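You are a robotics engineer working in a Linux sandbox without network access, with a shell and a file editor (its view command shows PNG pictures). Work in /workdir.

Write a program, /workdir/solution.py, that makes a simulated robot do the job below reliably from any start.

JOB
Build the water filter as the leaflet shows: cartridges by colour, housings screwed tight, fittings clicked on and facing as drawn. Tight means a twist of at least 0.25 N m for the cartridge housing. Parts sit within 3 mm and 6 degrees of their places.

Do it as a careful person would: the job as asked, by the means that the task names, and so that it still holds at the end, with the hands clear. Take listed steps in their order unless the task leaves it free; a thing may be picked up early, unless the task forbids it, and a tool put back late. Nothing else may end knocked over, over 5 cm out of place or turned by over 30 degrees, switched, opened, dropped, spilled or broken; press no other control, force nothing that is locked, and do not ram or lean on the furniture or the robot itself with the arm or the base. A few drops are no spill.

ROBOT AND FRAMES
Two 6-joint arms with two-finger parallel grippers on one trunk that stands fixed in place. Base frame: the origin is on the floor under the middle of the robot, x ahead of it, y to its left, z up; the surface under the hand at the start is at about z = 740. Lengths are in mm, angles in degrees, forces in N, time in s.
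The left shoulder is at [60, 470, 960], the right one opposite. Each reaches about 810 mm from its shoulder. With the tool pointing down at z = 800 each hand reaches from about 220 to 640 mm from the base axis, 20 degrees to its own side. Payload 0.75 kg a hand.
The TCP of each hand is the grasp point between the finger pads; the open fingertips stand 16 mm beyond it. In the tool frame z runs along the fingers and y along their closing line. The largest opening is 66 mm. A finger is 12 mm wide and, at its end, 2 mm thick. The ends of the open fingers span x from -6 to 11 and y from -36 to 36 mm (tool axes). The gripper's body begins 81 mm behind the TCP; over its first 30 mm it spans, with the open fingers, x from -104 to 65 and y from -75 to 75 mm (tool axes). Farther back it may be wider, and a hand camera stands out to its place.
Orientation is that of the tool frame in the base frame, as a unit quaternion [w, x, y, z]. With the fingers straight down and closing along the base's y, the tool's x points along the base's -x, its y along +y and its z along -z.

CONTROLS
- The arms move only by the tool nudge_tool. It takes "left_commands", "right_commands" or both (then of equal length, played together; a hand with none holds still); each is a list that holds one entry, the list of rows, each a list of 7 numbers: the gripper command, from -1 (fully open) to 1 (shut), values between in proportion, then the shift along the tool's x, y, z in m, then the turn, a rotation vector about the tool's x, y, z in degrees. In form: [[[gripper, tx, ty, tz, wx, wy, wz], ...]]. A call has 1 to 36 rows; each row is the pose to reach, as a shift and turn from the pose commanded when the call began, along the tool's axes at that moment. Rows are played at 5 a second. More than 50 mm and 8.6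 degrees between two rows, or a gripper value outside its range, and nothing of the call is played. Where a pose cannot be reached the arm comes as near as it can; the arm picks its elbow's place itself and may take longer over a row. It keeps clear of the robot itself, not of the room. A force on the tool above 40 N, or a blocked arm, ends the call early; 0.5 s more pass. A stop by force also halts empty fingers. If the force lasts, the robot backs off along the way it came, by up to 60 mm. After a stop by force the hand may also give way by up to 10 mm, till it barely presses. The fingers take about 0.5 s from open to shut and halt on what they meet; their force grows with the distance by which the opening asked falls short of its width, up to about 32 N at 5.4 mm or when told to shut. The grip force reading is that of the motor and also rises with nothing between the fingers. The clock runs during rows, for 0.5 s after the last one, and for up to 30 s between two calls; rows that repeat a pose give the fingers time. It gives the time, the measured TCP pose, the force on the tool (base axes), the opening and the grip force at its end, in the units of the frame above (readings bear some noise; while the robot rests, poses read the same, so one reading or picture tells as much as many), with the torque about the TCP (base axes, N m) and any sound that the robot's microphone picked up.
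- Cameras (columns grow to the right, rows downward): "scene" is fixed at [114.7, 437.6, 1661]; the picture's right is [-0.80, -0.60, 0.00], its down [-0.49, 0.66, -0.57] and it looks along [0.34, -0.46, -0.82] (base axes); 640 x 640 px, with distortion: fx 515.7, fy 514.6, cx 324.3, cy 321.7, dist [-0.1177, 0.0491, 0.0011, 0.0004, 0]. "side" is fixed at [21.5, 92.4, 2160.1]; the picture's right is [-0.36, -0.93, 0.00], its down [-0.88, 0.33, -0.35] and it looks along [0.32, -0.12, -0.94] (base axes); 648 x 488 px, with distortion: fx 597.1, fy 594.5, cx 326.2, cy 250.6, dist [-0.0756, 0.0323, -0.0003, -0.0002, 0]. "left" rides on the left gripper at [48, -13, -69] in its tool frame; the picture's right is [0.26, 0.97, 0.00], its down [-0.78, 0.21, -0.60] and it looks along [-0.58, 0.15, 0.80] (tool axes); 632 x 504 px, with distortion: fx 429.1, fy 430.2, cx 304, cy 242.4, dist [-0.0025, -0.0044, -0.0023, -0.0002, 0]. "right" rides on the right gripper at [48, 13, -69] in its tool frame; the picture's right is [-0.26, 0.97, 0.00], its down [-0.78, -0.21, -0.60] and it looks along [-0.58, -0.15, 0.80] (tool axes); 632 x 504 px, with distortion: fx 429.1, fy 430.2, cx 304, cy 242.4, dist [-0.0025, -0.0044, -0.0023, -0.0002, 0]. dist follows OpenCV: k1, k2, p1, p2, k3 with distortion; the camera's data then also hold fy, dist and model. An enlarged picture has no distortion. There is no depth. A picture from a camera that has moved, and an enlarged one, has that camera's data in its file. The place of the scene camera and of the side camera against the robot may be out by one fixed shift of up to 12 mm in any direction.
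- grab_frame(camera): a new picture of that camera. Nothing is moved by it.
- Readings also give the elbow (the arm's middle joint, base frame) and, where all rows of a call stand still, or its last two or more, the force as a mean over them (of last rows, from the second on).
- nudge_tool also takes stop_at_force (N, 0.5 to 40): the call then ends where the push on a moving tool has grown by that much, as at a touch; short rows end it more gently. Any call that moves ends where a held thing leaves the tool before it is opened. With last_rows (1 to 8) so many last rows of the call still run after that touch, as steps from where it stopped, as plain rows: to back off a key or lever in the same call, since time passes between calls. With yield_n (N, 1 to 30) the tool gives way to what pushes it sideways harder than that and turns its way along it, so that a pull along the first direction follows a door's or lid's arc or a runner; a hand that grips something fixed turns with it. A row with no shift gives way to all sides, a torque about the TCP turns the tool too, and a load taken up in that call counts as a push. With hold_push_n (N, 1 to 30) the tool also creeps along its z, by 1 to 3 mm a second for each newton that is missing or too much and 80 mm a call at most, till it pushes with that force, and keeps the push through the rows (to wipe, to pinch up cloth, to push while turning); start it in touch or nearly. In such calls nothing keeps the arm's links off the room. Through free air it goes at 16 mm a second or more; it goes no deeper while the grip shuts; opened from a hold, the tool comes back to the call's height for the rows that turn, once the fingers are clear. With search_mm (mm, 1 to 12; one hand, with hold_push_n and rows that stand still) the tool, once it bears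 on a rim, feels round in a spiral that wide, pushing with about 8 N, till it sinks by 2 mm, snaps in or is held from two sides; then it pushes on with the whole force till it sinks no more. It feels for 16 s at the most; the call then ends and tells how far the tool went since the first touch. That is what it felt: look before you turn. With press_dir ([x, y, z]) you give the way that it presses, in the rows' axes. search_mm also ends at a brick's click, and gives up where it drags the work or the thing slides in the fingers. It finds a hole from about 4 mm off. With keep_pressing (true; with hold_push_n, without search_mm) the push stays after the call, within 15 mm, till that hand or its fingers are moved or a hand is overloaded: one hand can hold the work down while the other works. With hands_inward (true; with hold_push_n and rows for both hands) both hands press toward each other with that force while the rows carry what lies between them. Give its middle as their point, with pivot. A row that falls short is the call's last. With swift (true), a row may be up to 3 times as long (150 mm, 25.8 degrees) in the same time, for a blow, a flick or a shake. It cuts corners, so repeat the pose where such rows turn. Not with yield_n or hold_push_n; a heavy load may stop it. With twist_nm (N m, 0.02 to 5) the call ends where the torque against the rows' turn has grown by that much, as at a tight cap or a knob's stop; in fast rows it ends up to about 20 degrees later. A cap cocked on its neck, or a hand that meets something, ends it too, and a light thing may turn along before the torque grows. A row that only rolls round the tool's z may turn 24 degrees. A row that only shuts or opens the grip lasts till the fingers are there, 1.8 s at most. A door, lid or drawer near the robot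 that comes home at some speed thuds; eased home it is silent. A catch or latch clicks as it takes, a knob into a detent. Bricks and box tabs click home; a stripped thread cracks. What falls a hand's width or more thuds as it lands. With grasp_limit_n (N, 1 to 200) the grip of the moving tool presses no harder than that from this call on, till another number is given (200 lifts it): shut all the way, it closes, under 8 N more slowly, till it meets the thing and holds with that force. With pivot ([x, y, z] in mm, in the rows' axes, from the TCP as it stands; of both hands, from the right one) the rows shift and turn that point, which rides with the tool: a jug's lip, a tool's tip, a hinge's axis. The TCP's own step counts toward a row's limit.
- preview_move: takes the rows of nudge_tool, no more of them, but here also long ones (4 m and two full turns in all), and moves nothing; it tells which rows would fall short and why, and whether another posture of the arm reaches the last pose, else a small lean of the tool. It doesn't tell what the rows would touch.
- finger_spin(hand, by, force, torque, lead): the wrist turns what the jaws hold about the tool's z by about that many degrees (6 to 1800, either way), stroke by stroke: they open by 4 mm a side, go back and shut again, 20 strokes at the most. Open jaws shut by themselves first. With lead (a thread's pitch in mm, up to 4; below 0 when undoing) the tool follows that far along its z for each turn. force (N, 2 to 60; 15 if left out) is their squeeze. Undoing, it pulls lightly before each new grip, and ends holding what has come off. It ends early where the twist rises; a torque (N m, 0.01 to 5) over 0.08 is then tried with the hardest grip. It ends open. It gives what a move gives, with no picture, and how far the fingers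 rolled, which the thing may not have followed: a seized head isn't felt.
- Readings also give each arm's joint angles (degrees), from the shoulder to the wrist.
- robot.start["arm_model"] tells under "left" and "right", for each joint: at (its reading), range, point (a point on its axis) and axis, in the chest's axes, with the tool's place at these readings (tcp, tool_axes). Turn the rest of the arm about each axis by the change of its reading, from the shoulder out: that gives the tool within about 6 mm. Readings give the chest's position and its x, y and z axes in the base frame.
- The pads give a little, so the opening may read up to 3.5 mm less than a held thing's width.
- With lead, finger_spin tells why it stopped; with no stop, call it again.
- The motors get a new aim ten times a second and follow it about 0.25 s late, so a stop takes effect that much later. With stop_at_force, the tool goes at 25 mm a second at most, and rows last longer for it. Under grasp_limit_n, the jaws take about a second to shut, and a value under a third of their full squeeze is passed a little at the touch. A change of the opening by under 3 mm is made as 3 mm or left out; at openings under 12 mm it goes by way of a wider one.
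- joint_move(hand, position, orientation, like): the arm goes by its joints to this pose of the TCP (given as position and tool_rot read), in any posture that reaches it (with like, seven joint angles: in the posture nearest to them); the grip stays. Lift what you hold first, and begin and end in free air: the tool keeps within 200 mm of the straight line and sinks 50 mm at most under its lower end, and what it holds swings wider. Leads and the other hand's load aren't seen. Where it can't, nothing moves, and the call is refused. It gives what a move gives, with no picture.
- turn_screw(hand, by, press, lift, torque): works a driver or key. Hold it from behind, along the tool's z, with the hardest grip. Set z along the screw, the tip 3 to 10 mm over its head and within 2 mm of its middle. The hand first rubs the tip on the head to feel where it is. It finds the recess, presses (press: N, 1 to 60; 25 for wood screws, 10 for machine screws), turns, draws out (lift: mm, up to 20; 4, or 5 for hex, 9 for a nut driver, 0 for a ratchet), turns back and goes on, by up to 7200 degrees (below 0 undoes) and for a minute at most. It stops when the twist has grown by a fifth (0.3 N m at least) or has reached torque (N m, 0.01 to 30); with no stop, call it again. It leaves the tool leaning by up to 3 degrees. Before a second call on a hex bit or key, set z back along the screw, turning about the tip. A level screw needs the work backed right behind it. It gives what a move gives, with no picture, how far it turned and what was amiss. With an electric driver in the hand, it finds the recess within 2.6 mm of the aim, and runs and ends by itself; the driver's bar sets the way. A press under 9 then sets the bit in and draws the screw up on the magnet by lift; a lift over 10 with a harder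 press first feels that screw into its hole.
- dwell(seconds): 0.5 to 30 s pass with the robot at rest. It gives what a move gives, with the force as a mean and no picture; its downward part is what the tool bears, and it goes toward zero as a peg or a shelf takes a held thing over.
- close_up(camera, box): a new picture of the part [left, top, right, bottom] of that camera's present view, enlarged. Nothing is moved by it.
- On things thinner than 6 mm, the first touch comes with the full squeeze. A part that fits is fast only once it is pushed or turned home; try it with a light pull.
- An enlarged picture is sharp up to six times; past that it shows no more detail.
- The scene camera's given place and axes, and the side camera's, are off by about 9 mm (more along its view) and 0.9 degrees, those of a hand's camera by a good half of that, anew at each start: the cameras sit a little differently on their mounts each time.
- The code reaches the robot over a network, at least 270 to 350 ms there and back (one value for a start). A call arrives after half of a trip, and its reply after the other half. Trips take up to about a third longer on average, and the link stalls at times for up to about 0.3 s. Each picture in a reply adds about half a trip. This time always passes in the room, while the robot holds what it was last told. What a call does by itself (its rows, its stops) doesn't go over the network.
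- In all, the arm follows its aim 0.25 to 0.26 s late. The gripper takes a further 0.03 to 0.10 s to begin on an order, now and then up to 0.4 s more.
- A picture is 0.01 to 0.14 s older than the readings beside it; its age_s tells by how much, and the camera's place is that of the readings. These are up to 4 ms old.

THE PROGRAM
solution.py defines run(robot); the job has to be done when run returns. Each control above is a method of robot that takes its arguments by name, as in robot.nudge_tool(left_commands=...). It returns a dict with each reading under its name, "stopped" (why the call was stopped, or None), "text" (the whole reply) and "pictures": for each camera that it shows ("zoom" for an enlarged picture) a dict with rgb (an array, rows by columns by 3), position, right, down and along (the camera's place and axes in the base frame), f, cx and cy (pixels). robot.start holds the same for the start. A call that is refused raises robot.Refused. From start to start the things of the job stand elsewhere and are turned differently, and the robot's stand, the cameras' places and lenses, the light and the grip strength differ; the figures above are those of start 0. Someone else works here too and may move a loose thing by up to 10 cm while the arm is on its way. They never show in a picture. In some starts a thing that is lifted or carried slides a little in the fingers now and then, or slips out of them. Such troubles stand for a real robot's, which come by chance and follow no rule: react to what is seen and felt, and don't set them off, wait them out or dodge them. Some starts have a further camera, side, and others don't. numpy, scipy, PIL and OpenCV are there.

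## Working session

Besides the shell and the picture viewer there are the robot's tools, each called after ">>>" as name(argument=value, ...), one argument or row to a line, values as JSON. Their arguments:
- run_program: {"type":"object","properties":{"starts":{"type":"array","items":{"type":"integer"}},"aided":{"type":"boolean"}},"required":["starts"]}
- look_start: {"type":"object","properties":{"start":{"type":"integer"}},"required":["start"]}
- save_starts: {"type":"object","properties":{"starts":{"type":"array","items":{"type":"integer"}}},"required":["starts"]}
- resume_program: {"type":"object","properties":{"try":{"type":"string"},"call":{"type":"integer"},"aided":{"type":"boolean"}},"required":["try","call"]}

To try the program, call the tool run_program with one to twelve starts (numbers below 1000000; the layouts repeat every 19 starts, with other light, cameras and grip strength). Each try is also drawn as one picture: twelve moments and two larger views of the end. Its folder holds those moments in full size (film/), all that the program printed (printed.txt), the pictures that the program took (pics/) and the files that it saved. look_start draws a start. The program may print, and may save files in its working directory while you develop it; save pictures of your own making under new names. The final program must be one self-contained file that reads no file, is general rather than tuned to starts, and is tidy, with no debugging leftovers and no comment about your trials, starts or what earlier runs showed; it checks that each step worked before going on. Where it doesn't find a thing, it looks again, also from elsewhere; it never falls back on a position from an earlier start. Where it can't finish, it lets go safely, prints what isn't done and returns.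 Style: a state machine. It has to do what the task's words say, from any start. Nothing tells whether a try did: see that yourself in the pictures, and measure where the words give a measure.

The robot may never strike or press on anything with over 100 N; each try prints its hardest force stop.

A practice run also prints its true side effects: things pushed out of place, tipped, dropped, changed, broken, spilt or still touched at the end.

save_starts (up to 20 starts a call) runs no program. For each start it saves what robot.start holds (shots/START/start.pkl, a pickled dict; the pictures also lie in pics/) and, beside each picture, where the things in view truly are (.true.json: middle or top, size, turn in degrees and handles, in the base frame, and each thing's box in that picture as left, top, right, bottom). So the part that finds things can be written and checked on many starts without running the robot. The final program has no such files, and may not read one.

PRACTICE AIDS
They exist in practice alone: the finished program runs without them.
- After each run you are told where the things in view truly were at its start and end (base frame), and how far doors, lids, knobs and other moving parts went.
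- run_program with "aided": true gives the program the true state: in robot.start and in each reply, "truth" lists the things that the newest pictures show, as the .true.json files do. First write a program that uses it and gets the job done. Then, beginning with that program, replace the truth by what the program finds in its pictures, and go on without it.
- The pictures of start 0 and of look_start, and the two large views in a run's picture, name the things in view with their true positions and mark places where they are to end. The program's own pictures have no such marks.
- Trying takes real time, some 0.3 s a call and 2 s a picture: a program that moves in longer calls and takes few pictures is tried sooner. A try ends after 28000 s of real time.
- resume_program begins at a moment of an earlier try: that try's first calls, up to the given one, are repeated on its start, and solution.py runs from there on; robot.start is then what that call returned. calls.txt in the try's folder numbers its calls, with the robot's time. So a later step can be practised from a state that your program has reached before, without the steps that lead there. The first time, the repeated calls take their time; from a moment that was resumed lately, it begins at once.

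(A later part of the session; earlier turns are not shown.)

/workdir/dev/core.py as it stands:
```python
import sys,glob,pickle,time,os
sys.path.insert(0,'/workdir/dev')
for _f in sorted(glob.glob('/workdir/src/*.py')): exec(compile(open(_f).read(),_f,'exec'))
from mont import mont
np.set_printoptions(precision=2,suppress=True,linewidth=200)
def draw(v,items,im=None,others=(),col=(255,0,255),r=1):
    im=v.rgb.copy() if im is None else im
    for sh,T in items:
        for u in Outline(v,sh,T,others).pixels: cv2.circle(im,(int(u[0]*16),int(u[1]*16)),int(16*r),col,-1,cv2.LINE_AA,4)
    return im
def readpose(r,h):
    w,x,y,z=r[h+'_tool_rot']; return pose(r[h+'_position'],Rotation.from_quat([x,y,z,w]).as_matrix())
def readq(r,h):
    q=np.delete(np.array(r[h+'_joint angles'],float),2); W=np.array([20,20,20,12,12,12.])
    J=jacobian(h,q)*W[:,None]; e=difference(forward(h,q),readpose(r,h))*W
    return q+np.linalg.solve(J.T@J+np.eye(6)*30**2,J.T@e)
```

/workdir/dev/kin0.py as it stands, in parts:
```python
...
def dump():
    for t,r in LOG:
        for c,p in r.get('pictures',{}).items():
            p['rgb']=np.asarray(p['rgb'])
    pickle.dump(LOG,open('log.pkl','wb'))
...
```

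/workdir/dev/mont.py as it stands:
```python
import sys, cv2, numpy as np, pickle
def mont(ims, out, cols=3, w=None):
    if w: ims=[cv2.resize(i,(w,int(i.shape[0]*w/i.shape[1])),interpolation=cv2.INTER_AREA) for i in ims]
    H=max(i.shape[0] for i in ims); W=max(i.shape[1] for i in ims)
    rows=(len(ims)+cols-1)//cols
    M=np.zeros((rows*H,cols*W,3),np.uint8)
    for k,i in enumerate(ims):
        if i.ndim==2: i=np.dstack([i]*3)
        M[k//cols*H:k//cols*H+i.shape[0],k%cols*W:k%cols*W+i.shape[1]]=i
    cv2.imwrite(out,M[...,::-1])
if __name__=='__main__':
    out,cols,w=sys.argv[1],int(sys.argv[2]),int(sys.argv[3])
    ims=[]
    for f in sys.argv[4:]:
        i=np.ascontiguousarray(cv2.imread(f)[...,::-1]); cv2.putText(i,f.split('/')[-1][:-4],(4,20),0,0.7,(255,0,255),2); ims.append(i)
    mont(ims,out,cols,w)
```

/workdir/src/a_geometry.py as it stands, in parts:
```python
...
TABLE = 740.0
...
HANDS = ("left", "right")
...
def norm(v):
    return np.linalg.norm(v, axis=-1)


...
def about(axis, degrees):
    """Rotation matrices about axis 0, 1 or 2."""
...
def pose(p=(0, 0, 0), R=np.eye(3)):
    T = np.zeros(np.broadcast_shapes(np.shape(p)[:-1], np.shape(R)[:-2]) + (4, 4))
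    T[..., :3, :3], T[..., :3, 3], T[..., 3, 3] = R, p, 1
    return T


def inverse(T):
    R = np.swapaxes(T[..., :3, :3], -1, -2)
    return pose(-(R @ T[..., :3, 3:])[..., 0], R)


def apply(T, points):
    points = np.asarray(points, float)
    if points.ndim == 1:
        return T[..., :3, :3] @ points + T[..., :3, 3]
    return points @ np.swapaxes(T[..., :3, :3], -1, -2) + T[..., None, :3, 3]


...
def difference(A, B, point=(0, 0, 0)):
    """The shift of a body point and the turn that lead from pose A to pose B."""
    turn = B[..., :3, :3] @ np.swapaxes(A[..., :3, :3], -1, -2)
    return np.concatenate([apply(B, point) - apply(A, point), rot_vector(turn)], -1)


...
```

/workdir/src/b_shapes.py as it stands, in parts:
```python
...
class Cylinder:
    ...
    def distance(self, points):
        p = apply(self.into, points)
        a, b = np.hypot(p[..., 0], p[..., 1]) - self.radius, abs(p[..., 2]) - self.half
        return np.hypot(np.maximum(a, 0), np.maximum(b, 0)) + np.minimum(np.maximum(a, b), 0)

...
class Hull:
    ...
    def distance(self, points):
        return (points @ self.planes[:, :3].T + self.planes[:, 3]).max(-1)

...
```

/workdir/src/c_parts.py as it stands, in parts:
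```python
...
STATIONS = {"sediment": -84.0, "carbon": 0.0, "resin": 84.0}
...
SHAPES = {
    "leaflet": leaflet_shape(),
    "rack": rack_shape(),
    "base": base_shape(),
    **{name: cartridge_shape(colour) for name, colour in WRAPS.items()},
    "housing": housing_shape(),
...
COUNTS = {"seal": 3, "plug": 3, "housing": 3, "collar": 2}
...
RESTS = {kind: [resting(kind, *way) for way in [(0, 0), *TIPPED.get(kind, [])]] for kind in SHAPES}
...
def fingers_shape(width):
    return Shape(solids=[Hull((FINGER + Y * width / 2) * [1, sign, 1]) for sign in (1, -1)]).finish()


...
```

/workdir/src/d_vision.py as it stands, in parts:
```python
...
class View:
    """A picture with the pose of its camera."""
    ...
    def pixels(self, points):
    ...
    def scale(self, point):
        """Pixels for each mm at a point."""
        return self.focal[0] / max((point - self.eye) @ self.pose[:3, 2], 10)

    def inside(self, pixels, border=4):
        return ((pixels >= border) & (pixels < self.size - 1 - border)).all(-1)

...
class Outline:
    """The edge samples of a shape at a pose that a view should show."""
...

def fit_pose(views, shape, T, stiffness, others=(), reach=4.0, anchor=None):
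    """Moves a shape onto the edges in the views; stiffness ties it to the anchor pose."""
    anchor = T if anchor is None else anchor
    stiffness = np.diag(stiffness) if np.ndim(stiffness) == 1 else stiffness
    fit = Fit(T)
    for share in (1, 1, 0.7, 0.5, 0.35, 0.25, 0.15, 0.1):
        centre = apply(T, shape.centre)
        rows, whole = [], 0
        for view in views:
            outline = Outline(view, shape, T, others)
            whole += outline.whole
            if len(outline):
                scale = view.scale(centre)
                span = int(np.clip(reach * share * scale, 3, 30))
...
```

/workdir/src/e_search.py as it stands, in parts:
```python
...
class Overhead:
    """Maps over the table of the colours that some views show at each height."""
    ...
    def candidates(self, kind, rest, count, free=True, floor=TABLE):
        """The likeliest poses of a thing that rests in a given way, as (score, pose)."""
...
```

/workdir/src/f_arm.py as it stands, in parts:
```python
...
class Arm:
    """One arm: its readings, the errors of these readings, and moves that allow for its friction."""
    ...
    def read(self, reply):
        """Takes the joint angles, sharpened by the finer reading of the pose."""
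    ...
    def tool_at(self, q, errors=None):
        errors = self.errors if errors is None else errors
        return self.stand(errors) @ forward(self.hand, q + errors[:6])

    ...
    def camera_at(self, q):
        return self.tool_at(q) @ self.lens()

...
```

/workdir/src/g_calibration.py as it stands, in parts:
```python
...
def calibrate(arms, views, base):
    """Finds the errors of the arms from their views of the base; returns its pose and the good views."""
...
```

```bash
cd /workdir && cat > src/h_world.py <<'EOF'


# ---------------------------------------------------------------- what is where

KIT = ["base", "leaflet", "rack", "seal", "housing", *STATIONS, "stand", "faucet", "gauge", "elbow", "cap",
       "collar", "plug", "strainer"]
STANDING = np.array([0.01, 0.01, 0.5, 2, 2, 0.01])
LYING = np.array([0.01, 0.01, 0.1, 0.03, 0.03, 0.01])


def stiffness_of(T):
    return STANDING if abs(T[2, 2]) > 0.99 else LYING


def judge(views, shape, T, others):
    """Fits a shape in the views that show it best; its quality is the mean of their own fits."""
    centre = apply(T, shape.centre)
    views = [view for view in views if view.inside(view.pixels(centre), -shape.size * view.scale(centre) / 2)]
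    outlines = [Outline(view, shape, T, others) for view in views]
    worth = [len(o) ** 2 / o.whole * np.sqrt(o.view.scale(centre)) for o in outlines]
    views = [views[i] for i in np.argsort(worth)[::-1][:4] if worth[i] > 0.3 * max(worth)]
    fit = fit_pose(views, shape, T, stiffness_of(T), others, reach=8, rounds=5)
    if fit.quality > 0.15:
        fit = fit_pose(views, shape, fit.pose, stiffness_of(T), others, anchor=T, rounds=4)
        fits = [fit_pose([view], shape, fit.pose, np.full(6, 0.3), others, reach=3, rounds=3) for view in views]
        fit.seen = sum(own.seen for own in fits)
        fit.quality = sum(own.quality * own.seen for own in fits) / (fit.seen + 0.1)
    return fit


class Thing:
    def __init__(self, kind):
        self.kind, self.shape = kind, SHAPES[kind]
        self.pose = None


class World:
    """The things on the table, as far as they are known."""

    def __init__(self):
        self.things = [Thing(kind) for kind in KIT for _ in range(COUNTS.get(kind, 1))]
        self.base = self.things[0]

    def of(self, kind):
        return [thing for thing in self.things if thing.kind == kind]

    def others(self, *but):
        return [(thing.shape, thing.pose) for thing in self.things if thing.pose is not None and thing not in but]

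    def overlaps(self, shape, T):
        points = apply(T, shape.marks[::3, :3])
        return any((other.distance(apply(inverse(P), points)) < -1).mean() > 0.12 for other, P in self.others()
                   if norm(apply(P, other.centre) - apply(T, shape.centre)) < other.size + shape.size)

    def find(self, views, things, floors=(TABLE,)):
        """Looks all over the table for these things, which have no pose."""
        overhead = Overhead(views)
        for kind in KIT:
            wanted, shape = [thing for thing in things if thing.kind == kind], SHAPES[kind]
            if not wanted:
                continue
            floors = (TABLE, TABLE + 24) if kind == "seal" else (TABLE,)
            guesses = [guess for rest in range(len(RESTS[kind])) for floor in floors
                       for guess in overhead.candidates(kind, rest, 8 + 2 * len(wanted), floor=floor)]
            guesses = sorted((g for g in guesses if not self.overlaps(shape, g[1])), key=lambda g: -g[0])
            fits = []
            for score, T in guesses[:6 + 4 * len(wanted)]:
                if score > 0.4 * guesses[0][0]:
                    fit = judge(views, shape, T, self.others())
                    fit.score = score
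                    fits.append(fit)
            fits.sort(key=lambda fit: -fit.quality - 0.3 * fit.score)
            self.fits = fits
            for fit in fits:
                if wanted and fit.quality > 0.42 and not self.overlaps(shape, fit.pose):
                    thing = wanted.pop()
                    thing.pose, thing.fit = fit.pose, fit
            yield kind
EOF
python3 - <<'EOF'
p='/workdir/src/d_vision.py'; s=open(p).read()
s=s.replace("others=(), reach=4.0, anchor=None):","others=(), reach=4.0, anchor=None, rounds=8):")
s=s.replace("for share in (1, 1, 0.7, 0.5, 0.35, 0.25, 0.15, 0.1):","for share in np.minimum(np.geomspace(1.4, 0.15, rounds), 1):")
open(p,'w').write(s)
EOF
cat > dev/data.py <<'EOF'
from core import *
import json
DS=[32,33,34,35,36,37,38,43,46,47]
def pic(f): return dict(json.load(open(f[:-3]+'json')),rgb=cv2.imread(f)[...,::-1])
def load(s,cal=True):
    d=f'/workdir/runs/022_start{s}'; out,truth=pickle.load(open(d+'/shots.pkl','rb')); fs=sorted(glob.glob(d+'/pics/*.png')); fs=[f for f in fs if '000_' not in f]
    arms={}; views=[]
    for (h,tag,n,q,mount),f in zip(out,fs):
        v=View(pic(f)); v.tag=tag
        if h=='scene': scene=v; continue
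        if h not in arms: a=arms[h]=Arm.__new__(Arm); a.hand,a.mount,a.errors=h,mount,np.zeros(18)
        v.arm,v.q=arms[h],q; v.pose=v.arm.camera_at(q); v.screens=[(fingers_shape(66),v.arm.tool_at(q))]; views.append(v)
    base=None
    if cal:
        E,base=pickle.load(open(f'/workdir/dev/cal{s}.pkl','rb'))
        for h in HANDS: arms[h].errors=E[h]
        for v in views: v.pose=v.arm.camera_at(v.q); v.screens=[(fingers_shape(66),v.arm.tool_at(v.q))]
    return scene,views,arms,truth,base
def truebase(tr): t=tr[0]; return pose([*t['centre'][:2],TABLE],about(2,t['yaw']))
EOF
cat > dev/t.py <<'EOF'
from data import *
for s in map(int,sys.argv[1:]):
    scene,views,arms,truth,_=load(s,False); t0=time.time(); w=World()
    list(w.find([scene],[w.base])); print(s,'scene',[(round(f.score,2),round(f.quality,2)) for f in w.fits],difference(truebase(truth),w.base.pose),round(time.time()-t0,1))
    base,good=calibrate(arms,views,w.base.pose); print('  cal',[sum(v.arm.hand==h for v in good) for h in HANDS],difference(truebase(truth),base),round(time.time()-t0,1))
    print('  ',' '.join(f"{v.fit.quality:.2f}/{v.fit.seen:.1f}{'' if v in good else '!'}" for v in views if v.fit.seen>.25))
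    pickle.dump(({h:arms[h].errors for h in HANDS},base),open(f'cal{s}.pkl','wb'))
EOF
cd dev; export OMP_NUM_THREADS=1; python3 t.py 32 33 34 35 36 > /tmp/o1 2>&1 & python3 t.py 37 38 43 46 47 > /tmp/o2 2>&1; wait; cat /tmp/o1 /tmp/o2
```

```text
32 scene [(np.float32(0.55), np.float64(0.86)), (np.float32(0.36), np.float64(0.64)), (np.float32(0.33), np.float64(0.29)), (np.float32(0.34), np.float64(0.25)), (np.float32(0.35), np.float64(0.23)), (np.float32(0.34), np.float64(0.23)), (np.float32(0.37), np.float64(0.16)), (np.float32(0.37), np.float64(0.15)), (np.float32(0.33), np.float64(0.15)), (np.float32(0.34), np.float64(0.14))] [ 8.65  0.51 -1.71  0.6  -0.3   0.67] 0.6
  cal [12, 10] [-7.47  1.29 -1.71  0.6  -0.31  0.44] 10.3
   0.85/0.5 0.83/0.8 0.92/0.8 0.96/0.8 0.90/0.8 0.91/0.9 0.94/0.6 0.98/0.7 0.79/0.9 0.99/0.7 0.92/0.8 0.82/0.7 0.96/0.4 0.84/0.5 0.92/0.4 0.85/0.9 0.76/0.7! 0.78/0.8 0.97/0.6 0.98/0.7 0.76/0.8 0.86/0.8 0.97/0.9
33 scene [(np.float32(0.53), np.float64(0.86)), (np.float32(0.31), np.float64(0.43)), (np.float32(0.31), np.float64(0.41)), (np.float32(0.4), np.float64(0.35)), (np.float32(0.34), np.float64(0.36)), (np.float32(0.33), np.float64(0.35)), (np.float32(0.31), np.float64(0.28)), (np.float32(0.33), np.float64(0.27)), (np.float32(0.33), np.float64(0.22)), (np.float32(0.36), np.float64(0.18))] [-39.96  17.42   0.7    1.73   0.68   0.41] 0.6
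  cal [10, 10] [-4.9   0.22  0.7   1.74  0.67 -0.6 ] 10.0
   0.79/0.7 0.95/0.6 0.95/0.6 0.84/0.8 0.98/0.9 0.91/0.7! 0.78/0.6 0.96/0.6 0.98/0.7 0.85/0.6 0.95/0.9 0.81/0.4 0.73/0.6 0.76/0.6 0.81/0.9 0.97/0.8 0.70/0.9 0.93/1.0 0.81/0.6! 0.86/0.6 0.98/0.6 0.97/0.7
34 scene [(np.float32(0.55), np.float64(0.79)), (np.float32(0.34), np.float64(0.6)), (np.float32(0.32), np.float64(0.23)), (np.float32(0.32), np.float64(0.23)), (np.float32(0.32), np.float64(0.21)), (np.float32(0.33), np.float64(0.2)), (np.float32(0.38), np.float64(0.17)), (np.float32(0.36), np.float64(0.14)), (np.float32(0.32), np.float64(0.12)), (np.float32(0.33), np.float64(0.1))] [-4.57 22.47 -2.31  0.88 -0.1  -0.05] 0.5
  cal [8, 12] [-0.01  2.26 -2.31  0.88 -0.09  0.34] 10.0
   0.96/0.9 0.99/1.0 0.98/0.8 0.99/0.8 0.99/0.7 0.98/0.8 0.98/0.6 0.99/0.9 0.95/0.3 0.85/0.5 0.95/1.0 0.98/1.0 0.92/1.0 0.87/0.8 0.84/0.7 0.79/0.6 0.94/0.7 0.98/0.9 0.84/0.7 0.94/0.9! 0.96/0.7
35 scene [(np.float32(0.62), np.float64(0.83)), (np.float32(0.39), np.float64(0.63)), (np.float32(0.34), np.float64(0.3)), (np.float32(0.41), np.float64(0.22)), (np.float32(0.4), np.float64(0.22)), (np.float32(0.44), np.float64(0.21)), (np.float32(0.35), np.float64(0.22)), (np.float32(0.35), np.float64(0.2)), (np.float32(0.39), np.float64(0.18)), (np.float32(0.34), np.float64(0.15))] [44.18  1.51 -1.06 -0.15 -0.45  0.88] 0.6
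  cal [11, 11] [ 0.71  1.4  -1.06 -0.15 -0.45  0.41] 10.0
   0.82/0.4 0.70/0.4 0.98/0.3 0.92/0.9 0.86/0.8 0.94/0.8 0.91/0.6 0.92/0.9 0.95/0.5 0.84/0.9 0.93/0.8 0.83/0.9 0.98/0.8 0.89/0.7 0.95/0.8 0.80/0.9 0.92/0.6 0.94/0.9 0.93/0.9 0.92/0.8 0.84/0.7 0.96/0.8
36 scene [(np.float32(0.6), np.float64(0.84)), (np.float32(0.36), np.float64(0.62)), (np.float32(0.36), np.float64(0.27)), (np.float32(0.36), np.float64(0.27)), (np.float32(0.36), np.float64(0.26)), (np.float32(0.4), np.float64(0.25)), (np.float32(0.34), np.float64(0.24)), (np.float32(0.34), np.float64(0.23)), (np.float32(0.35), np.float64(0.22)), (np.float32(0.37), np.float64(0.16))] [-15.39  -4.93   1.    -0.48  -0.21  -0.41] 0.6
  cal [10, 11] [-1.89  2.84  1.   -0.47 -0.22  0.44] 10.2
   0.96/0.4 0.83/0.5 0.80/0.5 0.87/0.9 0.99/0.8 0.99/0.6 0.79/0.7! 0.95/0.8 0.84/0.6 0.96/0.6 0.99/0.7 0.86/0.4 0.88/0.8 0.92/0.7 0.88/0.7 0.88/0.8! 0.79/0.6 0.92/0.6 0.90/0.8 0.95/1.0 0.81/0.6 0.96/0.9 0.99/0.8
37 scene [(np.float32(0.55), np.float64(0.86)), (np.float32(0.38), np.float64(0.68)), (np.float32(0.33), np.float64(0.51)), (np.float32(0.33), np.float64(0.46)), (np.float32(0.32), np.float64(0.41)), (np.float32(0.34), np.float64(0.35)), (np.float32(0.33), np.float64(0.28)), (np.float32(0.31), np.float64(0.28)), (np.float32(0.31), np.float64(0.26)), (np.float32(0.35), np.float64(0.25))] [ 8.57  1.37  0.93  0.29 -0.12  0.33] 0.7
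  cal [7, 8] [ 0.89  3.64  0.93  0.29 -0.12  0.16] 9.9
   0.96/0.6 0.84/0.6 0.72/0.6 0.79/0.8 0.92/0.6 0.18/0.6! 0.94/0.6! 0.90/0.6 0.91/0.6 0.22/0.5! 0.89/0.5! 0.88/0.6 0.58/0.7! 0.97/0.6 0.65/0.7 0.18/0.9! 0.89/0.8 0.48/0.4! 0.90/0.7 0.93/0.5 0.95/0.8 0.89/0.8
Traceback (most recent call last):
  File "/workdir/dev/t.py", line 4, in <module>
    list(w.find([scene],[w.base])); print(s,'scene',[(round(f.score,2),round(f.quality,2)) for f in w.fits],difference(truebase(truth),w.base.pose),round(time.time()-t0,1))
                                                                                                            ~~~~~~~~~~^^^^^^^^^^^^^^^^^^^^^^^^^^^^^
  File "/workdir/src/a_geometry.py", line 92, in difference
    turn = B[..., :3, :3] @ np.swapaxes(A[..., :3, :3], -1, -2)
           ~^^^^^^^^^^^^^
TypeError: 'NoneType' object is not subscriptable
```

```bash
cd /workdir && python3 dev/mont.py v/a.png 5 380 runs/022_start{37,38}/pics/00[1-6]_scene.png runs/022_start37/pics/0[23]*_left.png
```

```text
(no output)
```

View /workdir/v/a.png

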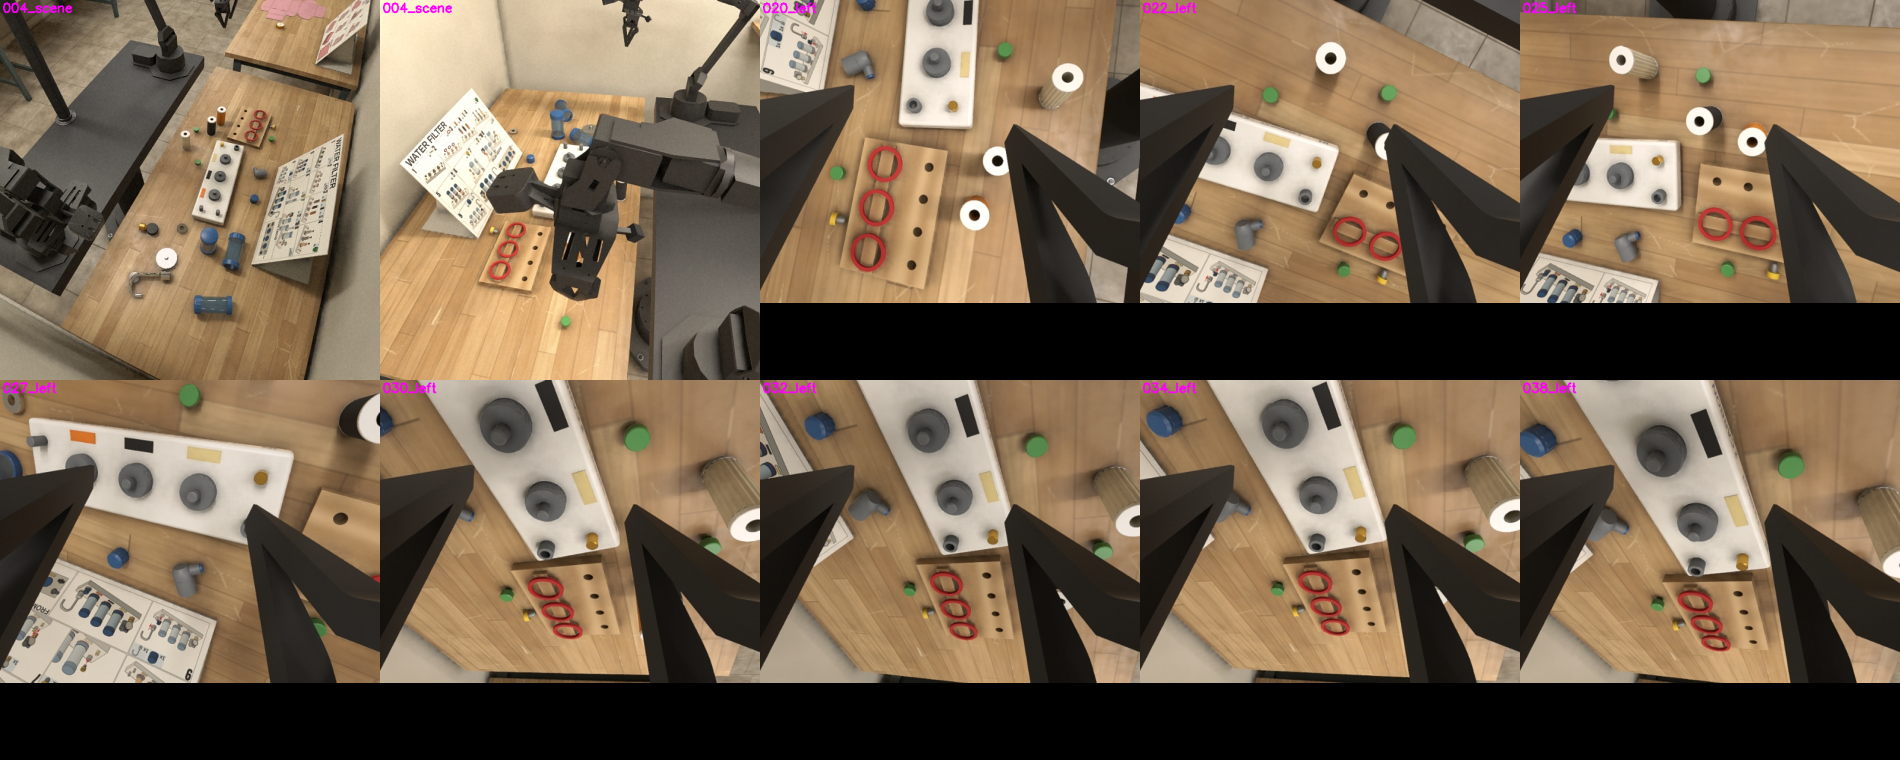

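```bash
cd /workdir; wc -l src/*.py dev/*.py; cat dev/build.sh; cat src/a_geometry.py
```

```text
   160 src/a_geometry.py
   228 src/b_shapes.py
   156 src/c_parts.py
   161 src/d_vision.py
   145 src/e_search.py
   175 src/f_arm.py
    78 src/g_calibration.py
    78 src/h_world.py
    29 dev/cal1.py
    16 dev/core.py
    19 dev/data.py
    23 dev/e1.py
    20 dev/e2.py
    20 dev/e3.py
    40 dev/e4.py
    15 dev/e5.py
    29 dev/e6.py
    36 dev/errfit.py
    10 dev/errs.py
    67 dev/fitbase.py
    50 dev/fitparts.py
    49 dev/kin0.py
    16 dev/mont.py
    10 dev/ortho.py
    27 dev/surv.py
     7 dev/t.py
    78 dev/vis0.py
   121 dev/x0.py
    19 dev/x1.py
  1882 total
#!/bin/bash
# build.sh            -> final solution.py ; build.sh FILE.. -> sources + dev files
cd /workdir; cat src/*.py "$@" > solution.py; python3 -m py_compile solution.py && wc -l solution.py
"""Builds the water filter of the leaflet with two arms.

Lengths are in mm and angles in degrees. A pose is a 4 x 4 matrix.
"""
from functools import lru_cache

import cv2
import numpy as np
from scipy.optimize import least_squares
from scipy.spatial import ConvexHull
from scipy.spatial.transform import Rotation

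TABLE = 740.0
X, Y, Z = np.eye(3)
HANDS = ("left", "right")


# ---------------------------------------------------------------- geometry

def norm(v):
    return np.linalg.norm(v, axis=-1)


def unit(v):
    v = np.asarray(v, float)
    return v / (norm(v)[..., None] + 1e-12)


def dot(a, b):
    return (a * b).sum(-1)


def angle(a, b):
    return np.degrees(np.arccos(np.clip(dot(unit(a), unit(b)), -1, 1)))


def wrap(degrees):
    return (degrees + 180) % 360 - 180


def rot(vector):
    """Rotation matrix of a rotation vector."""
    return Rotation.from_rotvec(np.radians(vector)).as_matrix()


def rot_vector(R):
    return np.degrees(Rotation.from_matrix(R[..., :3, :3]).as_rotvec())


def about(axis, degrees):
    """Rotation matrices about axis 0, 1 or 2."""
    a = np.radians(degrees)
    i, j = (axis + 1) % 3, (axis + 2) % 3
    R = np.zeros(np.shape(a) + (3, 3))
    R[..., axis, axis] = 1
    R[..., i, i] = R[..., j, j] = np.cos(a)
    R[..., j, i] = np.sin(a)
    R[..., i, j] = -np.sin(a)
    return R


def pose(p=(0, 0, 0), R=np.eye(3)):
    T = np.zeros(np.broadcast_shapes(np.shape(p)[:-1], np.shape(R)[:-2]) + (4, 4))
    T[..., :3, :3], T[..., :3, 3], T[..., 3, 3] = R, p, 1
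    return T


def inverse(T):
    R = np.swapaxes(T[..., :3, :3], -1, -2)
    return pose(-(R @ T[..., :3, 3:])[..., 0], R)


def apply(T, points):
    points = np.asarray(points, float)
    if points.ndim == 1:
        return T[..., :3, :3] @ points + T[..., :3, 3]
    return points @ np.swapaxes(T[..., :3, :3], -1, -2) + T[..., None, :3, 3]


def shifted(T, shift):
    return pose(shift) @ T


def moved(T, step, centre):
    """T shifted by step[:3] and turned by step[3:] about a point, in world axes."""
    R = rot(step[3:])
    return pose(centre + step[:3] - R @ centre, R) @ T


def difference(A, B, point=(0, 0, 0)):
    """The shift of a body point and the turn that lead from pose A to pose B."""
    turn = B[..., :3, :3] @ np.swapaxes(A[..., :3, :3], -1, -2)
    return np.concatenate([apply(B, point) - apply(A, point), rot_vector(turn)], -1)


def align(a, b):
    """The smallest rotation that takes direction a to direction b."""
    axis = np.cross(a, b)
    if norm(axis) < 1e-9:
        axis = np.cross(a, [0.3, 0.5, 0.8])
    return rot(unit(axis) * angle(a, b))


def heading(v):
    return np.degrees(np.arctan2(v[..., 1], v[..., 0]))


# ---------------------------------------------------------------- kinematics

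SHOULDER = {"left": np.array([60.0, 470, 960]), "right": np.array([60.0, -470, 960])}
MIRROR = {"left": np.array([-1, 1, 1, -1, 1, -1]), "right": np.ones(6)}
UPPER_ARM, FOREARM, HAND_LENGTH = np.hypot(300, 60), 300.0, 199.8
ELBOW_SET = np.degrees(np.arctan2(60, 300))
FLANGE = about(1, 90.0)
JOINT_RANGE = np.array([[-115, 115], [-80, 68], [12, 165], [-150, 150], [8, 123], [-172, 172]])


def chain(hand, q):
    """Tool pose, elbow, wrist and the six joint axes for joint angles q."""
    q = np.asarray(q, float) * MIRROR[hand]
    waist = about(2, q[..., 0])
    elbow = SHOULDER[hand] + (waist @ about(1, q[..., 1] + ELBOW_SET))[..., 2] * UPPER_ARM
    forearm = waist @ about(1, q[..., 1] + q[..., 2] - 90)
    wrist = elbow + forearm[..., 0] * FOREARM
    rolled = forearm @ about(0, q[..., 3])
    R = rolled @ about(1, q[..., 4]) @ about(0, q[..., 5]) @ FLANGE
    axes = np.stack([waist[..., 2], waist[..., 1], waist[..., 1],
                     forearm[..., 0], rolled[..., 1], R[..., 2]], -2)
    return pose(wrist + R[..., 2] * HAND_LENGTH, R), elbow, wrist, axes * MIRROR[hand][:, None]


def forward(hand, q):
    return chain(hand, q)[0]


def jacobian(hand, q):
    """Tool shift and turn for each degree of each joint."""
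    T, elbow, wrist, axes = chain(hand, q)
    points = np.array([SHOULDER[hand]] * 2 + [elbow] + [wrist] * 3)
    return np.hstack([np.radians(np.cross(axes, T[:3, 3] - points)), axes]).T


def joints_for(hand, T):
    """Elbow-up joint angles for tool poses; NaN where the arm is too short."""
    w = T[..., :3, 3] - T[..., :3, 2] * HAND_LENGTH - SHOULDER[hand]
    span, out = norm(w), norm(w[..., :2])
    cosine = (UPPER_ARM ** 2 + span ** 2 - FOREARM ** 2) / (2 * UPPER_ARM * span)
    upper = np.arctan2(out, w[..., 2]) - np.arccos(np.where(abs(cosine) <= 1, cosine, np.nan))
    pitch = np.degrees(np.arctan2(UPPER_ARM * np.cos(upper) - w[..., 2], out - UPPER_ARM * np.sin(upper)))
    lift = np.degrees(upper) - ELBOW_SET
    M = about(1, -pitch) @ about(2, -heading(w)) @ T[..., :3, :3] @ FLANGE.T
    wrist = np.degrees([np.arctan2(M[..., 1, 0], -M[..., 2, 0]), np.arccos(np.clip(M[..., 0, 0], -1, 1)),
                        np.arctan2(M[..., 0, 1], M[..., 0, 2])])
    return np.stack([heading(w), lift, pitch + 90 - lift, *wrist], -1) * MIRROR[hand]


def joint_margin(q):
    """How far the joints are from the ends of their working range."""
    margin = np.minimum(q - JOINT_RANGE[:, 0], JOINT_RANGE[:, 1] - q).min(-1)
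    return np.nan_to_num(margin, nan=-99.0)
```

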